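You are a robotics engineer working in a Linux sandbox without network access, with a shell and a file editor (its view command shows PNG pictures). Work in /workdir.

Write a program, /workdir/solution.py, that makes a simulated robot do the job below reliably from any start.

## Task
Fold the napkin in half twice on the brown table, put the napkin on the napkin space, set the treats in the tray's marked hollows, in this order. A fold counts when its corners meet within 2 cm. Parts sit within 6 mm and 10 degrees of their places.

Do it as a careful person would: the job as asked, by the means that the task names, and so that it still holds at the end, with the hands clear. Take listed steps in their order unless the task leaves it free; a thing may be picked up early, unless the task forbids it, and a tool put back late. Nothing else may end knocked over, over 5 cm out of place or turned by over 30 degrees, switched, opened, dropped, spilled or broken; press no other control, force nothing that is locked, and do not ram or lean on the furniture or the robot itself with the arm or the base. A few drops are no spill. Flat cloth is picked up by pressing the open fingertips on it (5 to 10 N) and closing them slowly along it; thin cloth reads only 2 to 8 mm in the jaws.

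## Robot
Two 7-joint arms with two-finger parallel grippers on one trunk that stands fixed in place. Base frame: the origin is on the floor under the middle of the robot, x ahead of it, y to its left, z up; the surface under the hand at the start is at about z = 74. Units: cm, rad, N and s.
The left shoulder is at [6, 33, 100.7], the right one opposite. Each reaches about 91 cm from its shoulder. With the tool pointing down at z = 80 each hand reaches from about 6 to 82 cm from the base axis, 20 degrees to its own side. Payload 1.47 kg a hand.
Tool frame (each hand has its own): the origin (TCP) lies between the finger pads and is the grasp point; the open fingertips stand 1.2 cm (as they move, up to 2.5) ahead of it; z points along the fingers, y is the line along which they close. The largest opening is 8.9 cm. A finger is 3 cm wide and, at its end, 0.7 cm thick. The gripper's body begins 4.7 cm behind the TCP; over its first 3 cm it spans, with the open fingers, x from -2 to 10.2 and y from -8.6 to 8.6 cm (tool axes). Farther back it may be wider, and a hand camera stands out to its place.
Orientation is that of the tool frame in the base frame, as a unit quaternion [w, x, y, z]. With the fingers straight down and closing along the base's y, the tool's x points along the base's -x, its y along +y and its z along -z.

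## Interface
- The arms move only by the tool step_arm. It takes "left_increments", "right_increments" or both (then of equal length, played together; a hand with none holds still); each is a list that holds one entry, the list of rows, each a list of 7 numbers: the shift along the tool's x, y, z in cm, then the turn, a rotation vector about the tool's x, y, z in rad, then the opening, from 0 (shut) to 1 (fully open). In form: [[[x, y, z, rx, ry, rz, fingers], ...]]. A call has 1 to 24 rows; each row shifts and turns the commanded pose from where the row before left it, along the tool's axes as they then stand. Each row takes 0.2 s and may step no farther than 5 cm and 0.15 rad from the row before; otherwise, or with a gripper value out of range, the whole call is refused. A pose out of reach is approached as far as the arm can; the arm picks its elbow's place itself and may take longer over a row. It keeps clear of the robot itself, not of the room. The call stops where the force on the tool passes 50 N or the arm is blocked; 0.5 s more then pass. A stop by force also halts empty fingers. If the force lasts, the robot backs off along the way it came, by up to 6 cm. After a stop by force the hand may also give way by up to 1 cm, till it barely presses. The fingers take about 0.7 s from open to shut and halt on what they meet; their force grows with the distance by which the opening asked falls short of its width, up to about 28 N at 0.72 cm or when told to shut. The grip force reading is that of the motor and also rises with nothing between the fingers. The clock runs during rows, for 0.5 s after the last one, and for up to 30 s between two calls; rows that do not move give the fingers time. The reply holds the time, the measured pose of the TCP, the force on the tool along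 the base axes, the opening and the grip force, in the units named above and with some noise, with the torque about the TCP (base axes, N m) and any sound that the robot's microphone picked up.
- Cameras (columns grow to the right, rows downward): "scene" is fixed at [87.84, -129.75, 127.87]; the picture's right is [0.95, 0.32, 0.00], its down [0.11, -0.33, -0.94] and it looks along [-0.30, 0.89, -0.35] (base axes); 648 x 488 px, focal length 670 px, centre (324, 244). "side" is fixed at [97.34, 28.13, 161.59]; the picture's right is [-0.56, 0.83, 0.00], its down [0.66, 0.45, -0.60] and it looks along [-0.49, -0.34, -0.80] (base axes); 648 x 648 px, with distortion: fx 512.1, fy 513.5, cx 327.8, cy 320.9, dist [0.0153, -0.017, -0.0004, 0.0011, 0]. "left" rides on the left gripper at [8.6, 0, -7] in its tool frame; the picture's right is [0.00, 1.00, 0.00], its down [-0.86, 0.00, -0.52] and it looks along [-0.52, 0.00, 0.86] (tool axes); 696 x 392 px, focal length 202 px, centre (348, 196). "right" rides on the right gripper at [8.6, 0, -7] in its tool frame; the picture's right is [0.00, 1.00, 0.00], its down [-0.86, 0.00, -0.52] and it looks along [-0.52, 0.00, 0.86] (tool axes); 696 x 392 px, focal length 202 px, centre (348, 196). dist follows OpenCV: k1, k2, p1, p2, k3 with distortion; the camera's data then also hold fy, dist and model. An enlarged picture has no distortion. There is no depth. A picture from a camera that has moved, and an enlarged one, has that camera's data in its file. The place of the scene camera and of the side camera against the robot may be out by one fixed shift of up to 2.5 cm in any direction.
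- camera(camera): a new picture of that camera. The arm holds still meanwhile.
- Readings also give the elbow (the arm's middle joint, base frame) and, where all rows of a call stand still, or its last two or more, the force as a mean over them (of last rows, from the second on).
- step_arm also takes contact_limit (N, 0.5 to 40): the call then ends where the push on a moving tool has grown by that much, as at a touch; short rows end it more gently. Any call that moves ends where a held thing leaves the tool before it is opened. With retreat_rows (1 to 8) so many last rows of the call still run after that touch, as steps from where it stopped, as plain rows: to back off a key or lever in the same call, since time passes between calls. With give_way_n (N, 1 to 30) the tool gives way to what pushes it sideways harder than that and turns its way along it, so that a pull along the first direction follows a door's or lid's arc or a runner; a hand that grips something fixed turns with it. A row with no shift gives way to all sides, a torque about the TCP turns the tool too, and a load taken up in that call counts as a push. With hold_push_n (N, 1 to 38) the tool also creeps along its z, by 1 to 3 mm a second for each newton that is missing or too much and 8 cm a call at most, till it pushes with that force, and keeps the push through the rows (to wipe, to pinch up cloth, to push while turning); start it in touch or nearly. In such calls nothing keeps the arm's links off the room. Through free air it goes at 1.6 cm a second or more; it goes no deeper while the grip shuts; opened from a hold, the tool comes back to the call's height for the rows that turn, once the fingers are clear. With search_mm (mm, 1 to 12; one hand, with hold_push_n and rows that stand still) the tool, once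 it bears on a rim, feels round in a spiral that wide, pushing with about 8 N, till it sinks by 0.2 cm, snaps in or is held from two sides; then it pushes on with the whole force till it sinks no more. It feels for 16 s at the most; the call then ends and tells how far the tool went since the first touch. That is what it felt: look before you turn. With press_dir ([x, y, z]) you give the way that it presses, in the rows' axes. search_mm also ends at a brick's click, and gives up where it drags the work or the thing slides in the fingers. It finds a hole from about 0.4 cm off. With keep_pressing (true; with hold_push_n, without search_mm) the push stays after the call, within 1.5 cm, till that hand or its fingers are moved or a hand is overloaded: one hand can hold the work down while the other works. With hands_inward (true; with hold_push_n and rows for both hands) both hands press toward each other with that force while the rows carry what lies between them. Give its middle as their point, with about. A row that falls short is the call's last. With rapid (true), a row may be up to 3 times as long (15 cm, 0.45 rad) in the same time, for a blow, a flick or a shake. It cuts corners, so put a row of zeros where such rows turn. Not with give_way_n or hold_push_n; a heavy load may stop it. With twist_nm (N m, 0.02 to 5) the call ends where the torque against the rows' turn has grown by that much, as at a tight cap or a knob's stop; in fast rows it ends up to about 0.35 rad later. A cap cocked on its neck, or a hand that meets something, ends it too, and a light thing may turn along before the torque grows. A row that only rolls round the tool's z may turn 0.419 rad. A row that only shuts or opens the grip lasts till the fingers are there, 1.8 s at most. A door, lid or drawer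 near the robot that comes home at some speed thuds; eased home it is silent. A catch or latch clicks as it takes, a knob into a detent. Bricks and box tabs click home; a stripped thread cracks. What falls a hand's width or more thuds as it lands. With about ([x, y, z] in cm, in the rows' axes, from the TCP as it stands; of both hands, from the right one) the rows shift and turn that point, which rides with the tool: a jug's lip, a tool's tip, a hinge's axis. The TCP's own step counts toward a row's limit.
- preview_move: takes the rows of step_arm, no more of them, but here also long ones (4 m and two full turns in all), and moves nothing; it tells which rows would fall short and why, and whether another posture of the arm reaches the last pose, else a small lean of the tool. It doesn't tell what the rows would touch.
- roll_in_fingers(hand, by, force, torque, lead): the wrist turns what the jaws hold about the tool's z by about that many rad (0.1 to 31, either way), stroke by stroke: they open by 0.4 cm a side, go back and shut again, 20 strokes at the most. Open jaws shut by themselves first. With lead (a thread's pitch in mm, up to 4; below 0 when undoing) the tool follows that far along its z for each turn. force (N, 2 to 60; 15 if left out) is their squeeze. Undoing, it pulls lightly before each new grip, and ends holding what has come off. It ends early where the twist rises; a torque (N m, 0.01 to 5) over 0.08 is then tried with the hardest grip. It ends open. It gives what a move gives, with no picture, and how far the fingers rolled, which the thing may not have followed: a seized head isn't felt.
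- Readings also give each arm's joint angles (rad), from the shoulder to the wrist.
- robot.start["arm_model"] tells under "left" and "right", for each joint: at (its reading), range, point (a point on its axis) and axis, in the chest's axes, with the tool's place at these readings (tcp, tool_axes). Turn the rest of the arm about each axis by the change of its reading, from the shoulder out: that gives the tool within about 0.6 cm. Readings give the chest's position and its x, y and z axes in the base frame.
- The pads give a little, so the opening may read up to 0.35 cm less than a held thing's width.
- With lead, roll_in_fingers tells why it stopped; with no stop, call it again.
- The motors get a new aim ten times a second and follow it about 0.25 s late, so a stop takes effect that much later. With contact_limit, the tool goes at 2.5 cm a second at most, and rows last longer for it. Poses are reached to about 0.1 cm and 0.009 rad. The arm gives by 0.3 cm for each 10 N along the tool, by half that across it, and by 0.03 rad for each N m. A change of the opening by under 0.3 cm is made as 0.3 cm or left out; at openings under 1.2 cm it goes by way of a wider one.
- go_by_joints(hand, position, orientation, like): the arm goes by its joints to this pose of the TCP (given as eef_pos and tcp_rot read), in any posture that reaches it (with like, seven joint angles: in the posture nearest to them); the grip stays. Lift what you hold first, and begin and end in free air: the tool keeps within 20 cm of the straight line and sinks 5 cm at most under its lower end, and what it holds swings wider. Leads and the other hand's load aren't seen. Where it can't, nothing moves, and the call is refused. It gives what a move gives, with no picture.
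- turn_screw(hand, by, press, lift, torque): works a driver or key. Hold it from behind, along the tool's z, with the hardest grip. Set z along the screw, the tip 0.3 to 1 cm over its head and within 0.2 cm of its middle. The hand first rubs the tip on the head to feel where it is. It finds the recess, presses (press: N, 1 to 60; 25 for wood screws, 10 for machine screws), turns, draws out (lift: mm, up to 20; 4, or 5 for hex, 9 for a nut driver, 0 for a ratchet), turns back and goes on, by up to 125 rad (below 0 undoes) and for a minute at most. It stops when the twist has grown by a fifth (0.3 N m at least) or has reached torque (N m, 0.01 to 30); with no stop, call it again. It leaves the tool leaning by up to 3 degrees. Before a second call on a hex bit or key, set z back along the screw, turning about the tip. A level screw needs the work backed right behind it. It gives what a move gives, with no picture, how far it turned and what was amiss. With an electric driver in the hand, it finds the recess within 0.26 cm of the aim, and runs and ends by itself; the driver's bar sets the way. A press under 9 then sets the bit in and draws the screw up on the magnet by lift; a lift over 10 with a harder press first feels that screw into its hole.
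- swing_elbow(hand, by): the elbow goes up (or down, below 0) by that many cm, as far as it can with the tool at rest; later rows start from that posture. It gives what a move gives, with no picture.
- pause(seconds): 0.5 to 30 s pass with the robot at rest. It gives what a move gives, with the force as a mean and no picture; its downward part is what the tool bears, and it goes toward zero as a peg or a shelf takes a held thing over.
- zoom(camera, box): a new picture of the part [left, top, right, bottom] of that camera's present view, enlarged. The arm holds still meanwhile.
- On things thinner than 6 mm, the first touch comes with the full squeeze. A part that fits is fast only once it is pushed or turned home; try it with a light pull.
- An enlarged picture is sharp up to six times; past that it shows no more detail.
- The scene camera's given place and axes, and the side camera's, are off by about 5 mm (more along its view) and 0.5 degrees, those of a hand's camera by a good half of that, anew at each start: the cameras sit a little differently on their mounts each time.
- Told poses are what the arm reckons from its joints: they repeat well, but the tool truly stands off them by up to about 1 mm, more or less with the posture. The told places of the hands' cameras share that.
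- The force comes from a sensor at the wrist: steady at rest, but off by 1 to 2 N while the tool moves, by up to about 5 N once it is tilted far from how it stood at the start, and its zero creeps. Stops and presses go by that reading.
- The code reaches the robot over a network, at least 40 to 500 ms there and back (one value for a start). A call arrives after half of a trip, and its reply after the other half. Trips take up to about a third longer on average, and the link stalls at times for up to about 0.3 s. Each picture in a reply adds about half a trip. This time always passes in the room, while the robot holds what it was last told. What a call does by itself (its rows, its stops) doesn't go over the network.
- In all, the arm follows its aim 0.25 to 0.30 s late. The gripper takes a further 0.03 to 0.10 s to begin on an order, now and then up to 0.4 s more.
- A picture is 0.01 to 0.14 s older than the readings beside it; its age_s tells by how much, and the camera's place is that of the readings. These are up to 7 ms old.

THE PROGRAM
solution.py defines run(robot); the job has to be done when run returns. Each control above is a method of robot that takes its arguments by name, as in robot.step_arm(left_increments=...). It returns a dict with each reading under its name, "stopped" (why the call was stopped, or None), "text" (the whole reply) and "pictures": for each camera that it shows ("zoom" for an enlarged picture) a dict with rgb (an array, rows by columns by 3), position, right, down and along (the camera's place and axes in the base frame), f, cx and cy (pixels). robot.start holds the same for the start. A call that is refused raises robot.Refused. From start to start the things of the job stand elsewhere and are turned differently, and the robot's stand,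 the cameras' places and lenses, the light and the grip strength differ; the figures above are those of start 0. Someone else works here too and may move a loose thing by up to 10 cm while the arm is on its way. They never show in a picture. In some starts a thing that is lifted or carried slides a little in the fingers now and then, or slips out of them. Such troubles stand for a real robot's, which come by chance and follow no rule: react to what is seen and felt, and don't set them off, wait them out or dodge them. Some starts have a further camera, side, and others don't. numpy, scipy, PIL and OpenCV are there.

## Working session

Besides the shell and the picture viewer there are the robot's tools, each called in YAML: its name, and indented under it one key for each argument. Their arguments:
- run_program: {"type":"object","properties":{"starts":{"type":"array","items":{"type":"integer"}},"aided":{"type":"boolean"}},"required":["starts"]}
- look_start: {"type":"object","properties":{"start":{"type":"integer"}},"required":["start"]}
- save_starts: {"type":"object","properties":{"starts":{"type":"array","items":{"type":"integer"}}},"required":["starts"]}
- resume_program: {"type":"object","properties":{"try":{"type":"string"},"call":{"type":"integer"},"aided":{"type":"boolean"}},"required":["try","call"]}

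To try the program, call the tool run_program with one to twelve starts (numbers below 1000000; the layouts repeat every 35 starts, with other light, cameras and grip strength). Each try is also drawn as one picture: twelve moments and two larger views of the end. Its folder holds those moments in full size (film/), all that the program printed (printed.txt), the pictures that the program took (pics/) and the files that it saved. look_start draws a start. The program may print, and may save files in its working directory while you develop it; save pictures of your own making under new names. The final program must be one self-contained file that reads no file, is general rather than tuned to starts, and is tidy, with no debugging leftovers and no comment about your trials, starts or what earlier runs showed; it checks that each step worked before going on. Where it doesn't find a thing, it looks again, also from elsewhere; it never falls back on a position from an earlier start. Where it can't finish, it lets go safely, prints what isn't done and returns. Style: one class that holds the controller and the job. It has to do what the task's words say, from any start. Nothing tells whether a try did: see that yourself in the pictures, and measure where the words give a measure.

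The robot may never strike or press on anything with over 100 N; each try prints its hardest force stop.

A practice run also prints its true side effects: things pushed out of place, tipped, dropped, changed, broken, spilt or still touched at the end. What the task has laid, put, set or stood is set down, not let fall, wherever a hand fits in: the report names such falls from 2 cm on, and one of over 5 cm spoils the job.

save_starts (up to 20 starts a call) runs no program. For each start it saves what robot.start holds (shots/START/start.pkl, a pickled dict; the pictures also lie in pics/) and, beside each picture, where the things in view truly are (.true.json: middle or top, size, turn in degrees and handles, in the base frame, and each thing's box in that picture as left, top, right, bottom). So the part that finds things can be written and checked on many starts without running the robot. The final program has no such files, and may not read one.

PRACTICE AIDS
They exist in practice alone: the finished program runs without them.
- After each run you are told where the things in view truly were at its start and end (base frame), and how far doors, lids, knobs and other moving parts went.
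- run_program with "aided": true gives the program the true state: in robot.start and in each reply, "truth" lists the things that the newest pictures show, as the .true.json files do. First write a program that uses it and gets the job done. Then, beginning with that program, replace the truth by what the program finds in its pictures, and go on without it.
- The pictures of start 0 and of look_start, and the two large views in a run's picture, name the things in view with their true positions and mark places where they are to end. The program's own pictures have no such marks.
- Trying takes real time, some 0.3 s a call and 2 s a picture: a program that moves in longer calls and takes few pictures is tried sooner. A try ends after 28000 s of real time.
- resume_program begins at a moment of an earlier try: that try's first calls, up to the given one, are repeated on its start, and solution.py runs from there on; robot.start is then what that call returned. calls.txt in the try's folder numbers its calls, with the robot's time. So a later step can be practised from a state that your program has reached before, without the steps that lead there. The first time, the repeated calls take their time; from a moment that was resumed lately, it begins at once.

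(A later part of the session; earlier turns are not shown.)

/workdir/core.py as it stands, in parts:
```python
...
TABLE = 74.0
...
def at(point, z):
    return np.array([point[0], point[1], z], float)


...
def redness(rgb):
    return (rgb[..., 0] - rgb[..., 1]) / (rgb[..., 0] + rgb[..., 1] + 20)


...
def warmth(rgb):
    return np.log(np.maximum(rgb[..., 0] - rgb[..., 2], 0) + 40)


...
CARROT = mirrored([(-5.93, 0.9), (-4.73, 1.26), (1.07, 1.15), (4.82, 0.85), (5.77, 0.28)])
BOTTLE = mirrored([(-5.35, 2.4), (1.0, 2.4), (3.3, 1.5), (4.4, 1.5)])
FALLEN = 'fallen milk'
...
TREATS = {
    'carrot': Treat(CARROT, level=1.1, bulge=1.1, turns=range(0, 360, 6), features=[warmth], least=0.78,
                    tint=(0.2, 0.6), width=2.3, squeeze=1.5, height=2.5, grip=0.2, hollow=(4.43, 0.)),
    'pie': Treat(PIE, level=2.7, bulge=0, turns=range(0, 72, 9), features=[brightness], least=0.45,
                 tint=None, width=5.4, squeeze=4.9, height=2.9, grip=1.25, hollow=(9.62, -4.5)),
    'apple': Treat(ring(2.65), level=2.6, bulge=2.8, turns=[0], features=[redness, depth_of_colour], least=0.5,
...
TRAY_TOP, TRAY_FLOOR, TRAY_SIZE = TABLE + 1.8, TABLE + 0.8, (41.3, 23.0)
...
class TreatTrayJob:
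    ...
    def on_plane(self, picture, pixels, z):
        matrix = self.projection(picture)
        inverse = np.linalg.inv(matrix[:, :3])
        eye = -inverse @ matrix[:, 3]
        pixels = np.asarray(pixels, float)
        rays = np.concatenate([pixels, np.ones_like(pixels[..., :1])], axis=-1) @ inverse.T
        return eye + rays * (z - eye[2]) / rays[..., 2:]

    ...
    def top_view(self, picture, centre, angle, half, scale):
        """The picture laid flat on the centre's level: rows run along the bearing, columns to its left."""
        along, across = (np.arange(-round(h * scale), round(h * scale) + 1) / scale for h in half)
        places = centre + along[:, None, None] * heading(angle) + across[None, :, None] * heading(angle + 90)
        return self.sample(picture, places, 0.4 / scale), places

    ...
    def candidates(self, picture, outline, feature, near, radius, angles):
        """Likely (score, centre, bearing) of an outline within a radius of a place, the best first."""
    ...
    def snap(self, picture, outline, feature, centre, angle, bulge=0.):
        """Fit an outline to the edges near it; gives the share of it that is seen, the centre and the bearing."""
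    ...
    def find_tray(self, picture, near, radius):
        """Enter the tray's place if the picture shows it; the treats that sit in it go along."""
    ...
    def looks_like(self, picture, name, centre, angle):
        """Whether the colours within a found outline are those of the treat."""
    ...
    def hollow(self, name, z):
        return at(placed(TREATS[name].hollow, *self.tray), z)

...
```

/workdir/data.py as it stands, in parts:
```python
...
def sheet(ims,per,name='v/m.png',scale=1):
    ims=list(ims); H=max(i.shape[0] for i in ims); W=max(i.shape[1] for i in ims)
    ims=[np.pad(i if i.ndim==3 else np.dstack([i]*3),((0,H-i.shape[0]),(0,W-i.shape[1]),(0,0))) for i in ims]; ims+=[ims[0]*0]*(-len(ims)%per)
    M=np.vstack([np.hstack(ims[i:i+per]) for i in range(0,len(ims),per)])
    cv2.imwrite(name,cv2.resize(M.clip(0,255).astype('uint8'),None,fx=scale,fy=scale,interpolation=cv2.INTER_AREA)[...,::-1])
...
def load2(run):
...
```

View /workdir/v/m.png

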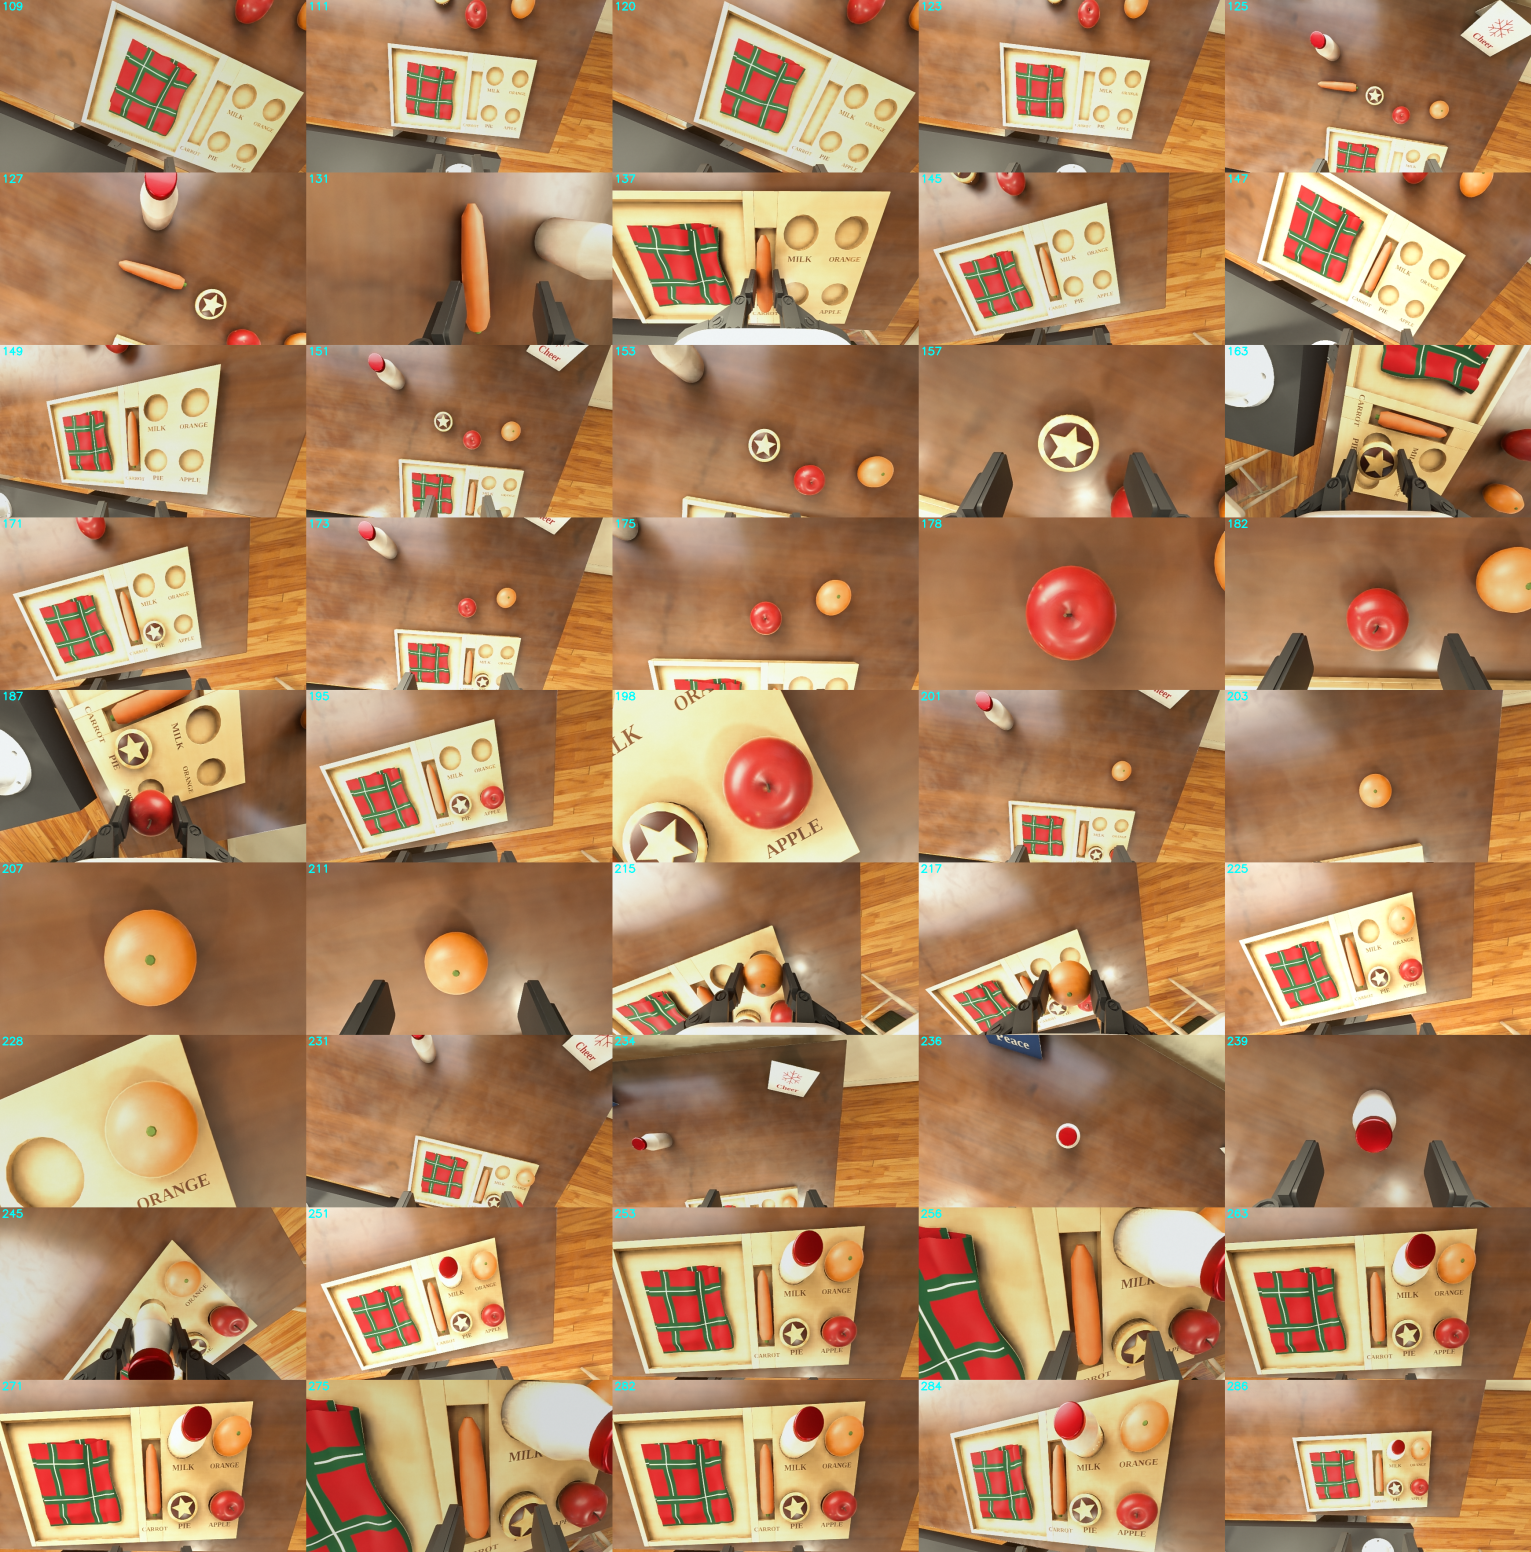

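```bash
cd /workdir; cat > t_c.py <<'E'
import sys; from data import *
from core import *
import core
def paleness(rgb): return 2*np.log((rgb[...,2]+20)/(rgb[...,0]+20))
def blueness(rgb): return 1.5*np.log(rgb[...,2]+40)
def red2(rgb): return 3*redness(rgb)
def probe(j,p,name,near,radius,floor,feature):
    treat=TREATS[name]; near=at(near,floor+treat.level)
    found=j.candidates(p,treat.outline,feature,near,radius,treat.turns)
    out=[]
    for score,c,a in found[:2]:
        ok=j.looks_like(p,name,c,a); sh,c2,a2=j.snap(p,treat.outline,feature,c,a,treat.bulge)
        out.append('%.2f %d %.2f (%.2f %.2f %.0f)'%(score,ok,sh,c2[0]-near[0],c2[1]-near[1],a2))
    return ' | '.join(out)
if __name__=='__main__':
  if sys.argv[1]=='c':
    j,P,T=load2('runs/077_start8770')
    for p in P:
        p['hand']='right'
        if p['n']==123: j.find_tray(p,np.array([35.4,-28.2,75.8]),12); print(j.tray)
        if p['n'] in (145,147,149,171,195,225,251,253,263,271,282,284,286):
            j.find_tray(p,j.tray[0],12)
            for f in warmth,redness,red2,depth_of_colour: print(p['n'],f.__name__[:6],probe(j,p,'carrot',j.hollow('carrot',0),3,TRAY_FLOOR,f))
  else:
    j,P,T=load2('runs/077_start8760')
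    for p in P:
        p['hand']='right'
        if p['n'] in (240,272,275,277,279,281,283,287):
            for f in brightness,paleness,blueness: print(p['n'],f.__name__[:6],probe(j,p,FALLEN,(58.4,-25.5),13,75.3,f))
E
python t_c.py c > v/c.txt & python t_c.py m; wait; cat v/c.txt; cat src/f_survey.py
```

```text
240 bright 0.94 1 0.90 (0.22 0.71 36) | 0.67 0 0.55 (0.37 12.51 171)
240 palene 0.91 1 0.78 (0.24 0.74 36) | 0.63 0 0.61 (-12.13 -3.82 347)
240 bluene 0.96 1 0.90 (0.22 0.71 36) | 0.71 0 0.45 (-12.27 -3.99 345)
272 bright 0.94 1 0.86 (0.63 0.40 38) | 0.70 0 0.53 (0.22 12.88 172)
272 palene 0.92 1 0.80 (0.63 0.41 37) | 0.64 0 0.45 (-12.60 -3.44 343)
272 bluene 0.96 1 0.88 (0.63 0.40 38) | 0.71 0 0.45 (-12.06 -3.66 346)
275 bright 0.92 0 0.88 (0.45 0.36 39) | 0.68 0 0.49 (-12.12 -4.53 349)
275 palene 0.86 0 0.78 (0.47 0.38 38) | 0.62 0 0.57 (-12.56 -4.35 347)
275 bluene 0.95 0 0.90 (0.46 0.37 38) | 0.73 0 0.49 (-12.08 -4.51 350)
277 bright 0.89 0 0.57 (0.81 0.65 39) | 0.71 0 0.47 (-12.05 -4.88 351)
277 palene 0.88 1 0.39 (1.08 0.91 39) | 0.69 0 0.37 (-11.58 -6.38 -1)
277 bluene 0.93 0 0.67 (0.88 0.73 40) | 0.76 0 0.39 (-12.19 -4.89 352)
279 bright 0.89 0 0.80 (0.40 0.40 39) | 0.66 0 0.35 (-10.98 -4.85 177)
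279 palene 0.83 0 0.78 (0.41 0.43 39) | 0.58 0 0.51 (-6.34 9.39 349)
279 bluene 0.92 0 0.80 (0.41 0.41 39) | 0.69 0 0.43 (-11.27 -4.64 172)
281 bright 0.88 1 0.51 (0.82 0.80 40) | 0.69 0 0.27 (-9.58 -6.70 -2)
281 palene 0.79 0 0.47 (0.99 0.94 40) | 0.68 0 0.43 (-0.83 -0.74 229)
281 bluene 0.92 0 0.51 (0.87 0.85 39) | 0.72 0 0.31 (-11.69 -6.39 2)
283 bright 0.92 0 0.86 (0.51 0.38 38) | 0.67 0 0.39 (-12.26 -4.34 351)
283 palene 0.89 0 0.78 (0.58 0.44 38) | 0.65 0 0.67 (-11.77 -4.32 350)
283 bluene 0.95 0 0.86 (0.52 0.38 38) | 0.72 0 0.59 (-12.40 -4.37 349)
287 bright 0.91 1 0.90 (0.31 0.13 38) | 0.67 0 0.51 (0.60 12.39 172)
287 palene 0.91 1 0.90 (0.32 0.15 38) | 0.53 0 0.55 (-11.34 -3.95 173)
287 bluene 0.94 1 0.86 (0.31 0.13 38) | 0.67 0 0.51 (1.67 12.25 350)
(array([ 35.28310653, -28.04728718,  75.8       ]), np.float64(273.47610211032014))
145 warmth 0.87 1 0.52 (1.30 -0.93 185)
145 rednes 0.54 1 0.58 (0.77 -0.02 187)
145 red2 0.76 1 0.00 (-1.30 -1.02 184) | 0.31 0 0.00 (1.28 2.00 -1)
145 depth_ 0.85 1 0.00 (1.30 -0.99 185) | 0.85 1 0.00 (-1.22 -1.10 185)
147 warmth 0.85 1 0.62 (1.26 -1.11 186) | 0.77 1 0.83 (0.86 0.31 5)
147 rednes 0.50 1 0.56 (0.69 -0.00 185)
147 red2 0.66 1 0.00 (1.31 -1.01 185) | 0.34 0 0.35 (1.01 2.28 -1)
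147 depth_ 0.79 1 0.00 (1.45 -1.07 186) | 0.77 1 0.65 (-1.28 -1.26 182)
149 warmth 0.91 1 0.73 (0.86 0.22 182) | 0.26 0 0.19 (-2.60 3.67 106)
149 rednes 0.66 1 0.71 (0.78 -0.03 185)
149 red2 0.89 1 0.00 (0.01 -0.74 3)
149 depth_ 0.93 1 0.00 (0.26 -0.82 4) | 0.26 0 0.25 (-2.25 2.90 304)
171 warmth 0.86 1 0.60 (1.46 -1.01 8) | 0.49 0 0.29 (-2.83 -3.56 309)
171 rednes 0.54 1 0.54 (0.83 -0.01 188) | 0.53 1 0.00 (-0.45 -1.10 5)
171 red2 0.80 1 0.00 (-0.11 -1.15 7) | 0.29 0 0.00 (1.34 1.98 -1)
171 depth_ 0.90 1 0.00 (-1.15 -1.29 6) | 0.41 0 0.35 (-2.97 -3.48 309)
195 warmth 0.86 1 0.60 (1.41 -0.99 8) | 0.47 0 0.25 (-2.81 -3.60 310)
195 rednes 0.54 1 0.54 (0.74 0.00 186) | 0.53 1 0.00 (-1.09 -1.11 6)
195 red2 0.80 1 0.00 (-1.15 -1.23 6) | 0.28 0 0.00 (1.33 1.98 -2)
195 depth_ 0.90 1 0.00 (-1.12 -1.31 6) | 0.42 0 0.38 (-2.87 -3.63 309)
225 warmth 0.87 1 0.58 (1.40 -0.98 8) | 0.45 0 0.33 (-2.87 -3.65 308)
225 rednes 0.55 1 0.60 (0.70 0.01 185) | 0.52 1 0.00 (-1.13 -1.22 6)
225 red2 0.79 1 0.00 (-1.13 -1.24 6) | 0.27 0 0.00 (1.30 2.02 -2)
225 depth_ 0.90 1 0.00 (-1.14 -1.28 6) | 0.41 0 0.38 (-2.91 -3.57 310)
251 warmth 0.86 1 0.48 (0.72 -1.03 8) | 0.40 0 0.35 (-2.88 -3.64 307)
251 rednes 0.54 1 0.60 (0.71 0.02 185) | 0.53 1 0.00 (-0.68 -1.09 6)
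251 red2 0.81 1 0.00 (-0.20 -1.15 8) | 0.30 0 0.25 (3.13 -3.97 97)
251 depth_ 0.90 1 0.00 (-1.05 -1.29 6) | 0.37 0 0.23 (3.05 -3.97 102)
253 warmth 0.89 1 1.00 (0.28 0.09 4) | 0.26 0 0.29 (3.57 -3.14 242)
253 rednes 0.56 1 0.46 (0.96 0.04 191)
253 red2 0.78 1 0.00 (0.04 -1.23 8) | 0.27 0 0.21 (3.23 -3.97 93)
253 depth_ 0.86 1 0.00 (-0.48 -1.35 8) | 0.32 0 0.25 (2.88 -3.88 107)
263 warmth 0.90 1 1.00 (0.27 0.09 5) | 0.27 0 0.31 (3.34 -3.36 242)
263 rednes 0.57 1 0.48 (0.94 0.04 191)
263 red2 0.78 1 0.00 (-0.34 -1.28 9) | 0.26 0 0.27 (2.99 -3.45 99)
263 depth_ 0.86 1 0.00 (0.00 -1.27 8) | 0.72 1 0.83 (0.79 0.26 6)
271 warmth 0.91 1 1.00 (0.27 0.09 4) | 0.26 0 0.29 (3.05 -3.61 105)
271 rednes 0.58 1 0.46 (0.97 0.03 191)
271 red2 0.77 1 0.00 (0.03 -1.24 8) | 0.71 1 0.88 (0.67 0.24 6)
271 depth_ 0.85 1 0.00 (0.09 -1.25 8) | 0.74 1 0.90 (0.49 0.23 6)
282 warmth 0.89 1 1.00 (0.29 -0.17 3) | 0.25 0 0.17 (3.12 -3.65 104)
282 rednes 0.54 1 0.60 (0.79 -0.05 188)
282 red2 0.79 1 0.00 (-1.03 -1.53 8) | 0.26 0 0.23 (3.09 -3.91 97)
282 depth_ 0.87 1 0.00 (-1.11 -1.50 8) | 0.30 0 0.27 (3.17 -4.01 94)
284 warmth 0.82 1 0.60 (-0.06 0.02 187) | 0.31 0 0.31 (2.67 2.84 53)
284 rednes 0.61 1 0.00 (-0.35 -0.95 181) | 0.53 1 0.25 (4.00 -1.04 183)
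284 red2 0.85 1 0.75 (0.49 -1.03 3) | 0.67 1 0.33 (4.19 -0.90 184)
284 depth_ 0.89 1 0.00 (0.15 -1.11 182) | 0.71 1 0.46 (3.82 -0.99 183)
286 warmth 0.84 1 0.00 (0.34 -1.45 7) | 0.31 0 0.25 (3.16 -3.81 100)
286 rednes 0.45 1 0.00 (0.14 -1.35 8)
286 red2 0.74 1 0.00 (-0.46 -1.45 8) | 0.37 0 0.00 (-1.21 1.63 -1)
286 depth_ 0.88 1 0.00 (-1.03 -1.59 7) | 0.36 0 0.27 (3.08 -3.92 98)
    # ---------------------------------------------------------- looking round

    def survey(self):
        """Find the napkin, the tray and the treats, and calibrate both hand cameras on the napkin."""
        self.park('right')
        for x, y in (52, 22), (45, 40), (62, 5), (45, -5):
            left_view = self.look('left', np.array([x, y, TABLE]), 30, 56)
            napkin = self.find_napkin(left_view, OPEN, np.array([x, y, TABLE]), 28, range(135, 225, 2))
            if napkin:
                break
        else:
            raise Failed('I cannot find the napkin')
        for hand in HANDS:
            if hand == 'right':
                self.park('left')
            for attempt in range(3):
                middle, angle = napkin
                sideways = heading(self.outward(hand, middle) + 90)
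                views = []
                for shift, distance, swing in (-7, 42, -90), (0, 30, 0), (7, 42, 90), (-8, 48, 20):
                    self.travel(hand, *self.viewpoint(hand, middle + shift * sideways, distance + 2 * attempt, swing))
                    views.append(self.shoot(hand, middle, 19))
                if self.calibrate(hand, views, middle, angle):
                    break
                view = self.look(hand, middle, 30, 50)
                napkin = self.find_napkin(view, OPEN, middle, 15, range(135, 225, 2)) or napkin
        for x, y in (52, -25), (45, -45), (45, -5), (65, -25):
            right_view = self.look('right', np.array([x, y, TABLE]), 30, 56)
            if self.find_tray(right_view, (x, y), 32):
                break
        else:
            raise Failed('I cannot find the tray')
        self.napkin = *napkin, OPEN
        self.note_treats(right_view, (x + 10, y))
        self.refresh(WANTED)
        things = np.r_[placed(rectangle(*OPEN), *napkin), self.things()]
        self.bounds = things[:, :2].min(0), things[:, :2].max(0)

    def view_tray(self, along=0., distance=44):
        """Look at the tray afresh, aiming this far along it from its middle; gives the picture."""
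        for farther, swing in (0, 0), (10, 40), (14, -40):
            target = placed((along, 0), *self.tray)
            view = self.look('right', target, 0.6 * (distance + farther), distance + farther, swing)
            if self.find_tray(view, self.tray[0], 12 + farther):
                return view
        raise Failed('I cannot find the tray any more')

    def space(self):
        return at(placed(NAPKIN_SPACE, *self.tray), TRAY_FLOOR + 0.2)

    def hollow(self, name, z):
        return at(placed(TREATS[name].hollow, *self.tray), z)

    def obstacles(self, but=None):
        return np.concatenate([np.zeros((0, 3))] + [surface(name, *place) for name, place in self.treats.items()
                                                    if name != but])

    def things(self, but=None):
        return np.r_[self.obstacles(but), placed(rectangle(*TRAY_SIZE)[::3], *self.tray)]
```

```bash
cd /workdir; cat > t_c2.py <<'E'
from t_c import *
def flush(rgb): return np.log(np.maximum(rgb[...,0]-rgb[...,1],0)+40)
def flush2(rgb): return 1.5*np.log(np.maximum(rgb[...,0]-rgb[...,1],0)+80)
j,P,T=load2('runs/077_start8770')
for p in P:
    p['hand']='right'
    if p['n']==123: j.find_tray(p,np.array([35.4,-28.2,75.8]),12); print(j.tray)
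    if p['n']==127:
        c=j.on_plane(p,[345,235],75.1)
        for f in warmth,flush,flush2: print(p['n'],f.__name__[:6],probe(j,p,'carrot',c,5,TABLE,f))
    if p['n'] in (145,147,149,171,195,225,251,253,263,271,282,284,286):
        j.find_tray(p,j.tray[0],12)
        for f in flush,flush2: print(p['n'],f.__name__[:6],probe(j,p,'carrot',j.hollow('carrot',0),3,TRAY_FLOOR,f))
j,P,T=load2('runs/077_start8760'); ims=[]
for p in P:
    p['hand']='right'
    if p['n'] in (275,277,279,281):
        r=j.candidates(p,BOTTLE,brightness,np.array([58.4,-25.5,77.7]),5,range(0,360,6))[0]
        v,_=j.top_view(p,r[1],r[2],(8,5),25); v=np.nan_to_num(v).astype('uint8').copy()
        for x,y in list(BOTTLE[:,:2])+[(4.85,0),(4.85,1),(4.85,-1)]: cv2.circle(v,(int((y+5)*25),int((x+8)*25)),2,(0,0,255),-1)
        ims.append(v)
sheet(ims,4)
E
python t_c2.py
```

```text
(array([ 35.28310653, -28.04728718,  75.8       ]), np.float64(273.47610211032014))
127 warmth 0.92 1 1.00 (0.29 0.25 98) | 0.73 1 0.67 (0.71 -2.87 278)
127 flush 0.79 1 1.00 (0.30 0.26 97) | 0.63 1 0.67 (0.71 -2.83 278)
127 flush2 0.79 1 1.00 (0.30 0.26 97) | 0.64 1 0.69 (0.71 -2.81 278)
145 flush 0.85 1 0.00 (-0.13 -0.76 183)
145 flush2 0.84 1 0.00 (0.85 -0.69 5)
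147 flush 0.83 1 0.00 (1.17 -0.75 184) | 0.74 1 0.85 (0.74 0.28 6)
147 flush2 0.82 1 0.00 (1.25 -0.78 184) | 0.73 1 0.85 (0.82 0.29 5)
149 flush 0.91 1 0.00 (0.10 -0.46 5)
149 flush2 0.91 1 0.00 (0.04 -0.50 5)
171 flush 0.87 1 0.60 (0.17 -0.97 7) | 0.39 0 0.33 (-2.97 -3.52 308)
171 flush2 0.86 1 0.00 (0.29 -1.02 8) | 0.38 0 0.38 (-2.96 -3.54 308)
195 flush 0.86 1 0.67 (0.48 -0.95 7) | 0.41 0 0.33 (-2.97 -3.52 307)
195 flush2 0.86 1 0.00 (0.21 -0.90 8) | 0.39 0 0.35 (-2.93 -3.58 308)
225 flush 0.89 1 0.58 (0.17 -0.95 7) | 0.40 0 0.33 (-2.95 -3.51 307)
225 flush2 0.89 1 0.58 (0.18 -0.91 8) | 0.39 0 0.25 (-2.94 -3.61 308)
251 flush 0.88 1 0.67 (-0.07 -1.00 9) | 0.35 0 0.23 (3.06 -3.86 102)
251 flush2 0.87 1 0.65 (-0.08 -0.92 9) | 0.34 0 0.27 (3.22 -3.90 95)
253 flush 0.90 1 0.88 (0.41 0.34 5) | 0.29 0 0.19 (3.10 -3.78 102)
253 flush2 0.90 1 0.88 (0.44 0.33 5) | 0.28 0 0.17 (3.09 -3.78 103)
263 flush 0.91 1 0.85 (0.39 0.33 5) | 0.27 0 0.23 (2.92 -3.54 106)
263 flush2 0.91 1 0.81 (0.36 0.32 5) | 0.26 0 0.21 (2.88 -3.50 106)
271 flush 0.92 1 0.83 (0.35 0.30 5) | 0.29 0 0.27 (2.88 -3.57 107)
271 flush2 0.92 1 0.83 (0.37 0.30 5) | 0.29 0 0.27 (2.88 -3.60 107)
282 flush 0.90 1 0.83 (0.26 -0.15 2) | 0.29 0 0.19 (3.09 -3.74 103)
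282 flush2 0.90 1 0.85 (0.26 -0.16 3) | 0.28 0 0.19 (3.07 -3.75 103)
284 flush 0.86 1 0.54 (0.11 -0.89 179) | 0.30 0 0.12 (3.38 -3.87 85)
284 flush2 0.86 1 0.48 (0.16 -0.92 180) | 0.69 1 0.50 (2.29 -0.90 179)
286 flush 0.86 1 0.00 (0.18 -1.35 8) | 0.36 0 0.15 (2.84 -3.18 101)
286 flush2 0.85 1 0.00 (0.15 -1.35 9) | 0.36 0 0.21 (2.88 -3.16 99)
```

View /workdir/v/m.png

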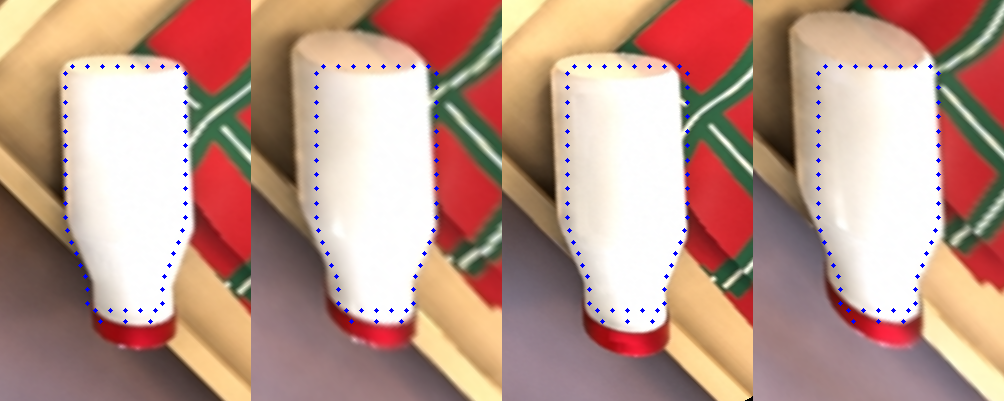

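```bash
cd /workdir; cat > t_c3.py <<'E'
from t_c import *
def flush(rgb): return np.log(np.maximum(rgb[...,0]-rgb[...,1],0)+40)
j,P,T=load2('runs/077_start8770'); ims=[];F=[];G=[]
for p in P:
    p['hand']='right'
    if p['n']==123: j.find_tray(p,np.array([35.4,-28.2,75.8]),12); print(j.tray)
    if p['n'] in (145,147,149,171,253,282,284,286):
        j.find_tray(p,j.tray[0],12)
        v,_=j.top_view(p,j.hollow('carrot',75.9),j.tray[1]+90,(8,3.5),25); v=np.nan_to_num(v)
        F.append(np.dstack([(flush(v)-3.7)*170]*3)); G.append(np.dstack([(warmth(v)-4.2)*200]*3))
        print(p['n'],v[200,::10].astype(int).tolist())
        v=v.astype('uint8').copy()
        for x,y in CARROT[:,:2]: cv2.circle(v,(int((y+3.5)*25),int((x+8)*25)),1,(0,0,255),-1)
        ims.append(v)
sheet(ims+F,8)
E
python t_c3.py
```

```text
(array([ 35.28310653, -28.04728718,  75.8       ]), np.float64(273.47610211032014))
145 [[229, 233, 211], [228, 233, 207], [228, 232, 199], [229, 230, 182], [228, 223, 164], [120, 96, 53], [176, 89, 36], [224, 118, 46], [228, 153, 91], [228, 186, 135], [230, 205, 155], [228, 202, 151], [117, 66, 26], [239, 223, 190], [229, 232, 212], [227, 231, 217], [228, 232, 215], [228, 230, 182]]
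147 [[254, 254, 224], [255, 255, 223], [255, 254, 216], [255, 254, 201], [254, 250, 183], [129, 97, 49], [209, 109, 46], [254, 150, 74], [255, 189, 128], [255, 218, 163], [255, 226, 169], [254, 213, 157], [110, 49, 10], [255, 251, 217], [254, 255, 236], [255, 255, 241], [255, 255, 237], [254, 250, 185]]
149 [[230, 234, 195], [229, 234, 192], [228, 230, 182], [230, 224, 166], [228, 217, 153], [71, 49, 18], [166, 78, 27], [204, 91, 23], [228, 124, 54], [228, 152, 91], [230, 184, 131], [230, 199, 150], [210, 155, 109], [242, 227, 201], [228, 232, 204], [230, 233, 212], [231, 234, 207], [228, 230, 182]]
171 [[234, 238, 204], [235, 239, 203], [235, 238, 195], [234, 233, 180], [233, 228, 166], [124, 100, 55], [166, 83, 31], [230, 121, 47], [234, 159, 96], [234, 189, 137], [235, 208, 158], [236, 211, 159], [156, 97, 52], [244, 221, 191], [234, 238, 218], [235, 238, 223], [236, 239, 222], [233, 235, 187]]
253 [[227, 220, 160], [227, 220, 158], [228, 218, 156], [228, 212, 147], [227, 199, 132], [195, 163, 112], [145, 70, 30], [223, 113, 40], [227, 140, 75], [228, 163, 105], [229, 179, 125], [229, 170, 113], [102, 52, 15], [218, 189, 143], [228, 229, 180], [228, 231, 184], [227, 228, 178], [226, 202, 134]]
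282 [[235, 221, 155], [234, 219, 153], [235, 214, 146], [235, 206, 137], [215, 170, 103], [129, 86, 45], [210, 95, 24], [234, 134, 63], [235, 159, 95], [234, 175, 117], [236, 179, 122], [222, 149, 89], [109, 70, 38], [226, 209, 163], [235, 235, 181], [235, 235, 183], [234, 234, 180], [231, 203, 132]]
284 [[227, 221, 161], [228, 222, 163], [228, 217, 156], [228, 210, 146], [221, 181, 115], [83, 36, 0], [181, 75, 17], [217, 104, 33], [226, 132, 65], [228, 161, 102], [229, 188, 137], [232, 194, 145], [153, 77, 30], [238, 224, 187], [229, 232, 205], [229, 232, 209], [229, 232, 209], [226, 228, 178]]
286 [[232, 236, 195], [233, 235, 189], [231, 229, 175], [232, 219, 156], [231, 204, 136], [159, 100, 42], [228, 126, 58], [232, 162, 101], [234, 192, 141], [233, 208, 156], [234, 210, 158], [206, 163, 112], [133, 86, 45], [233, 217, 189], [232, 236, 213], [233, 236, 221], [233, 237, 218], [231, 233, 189]]
```

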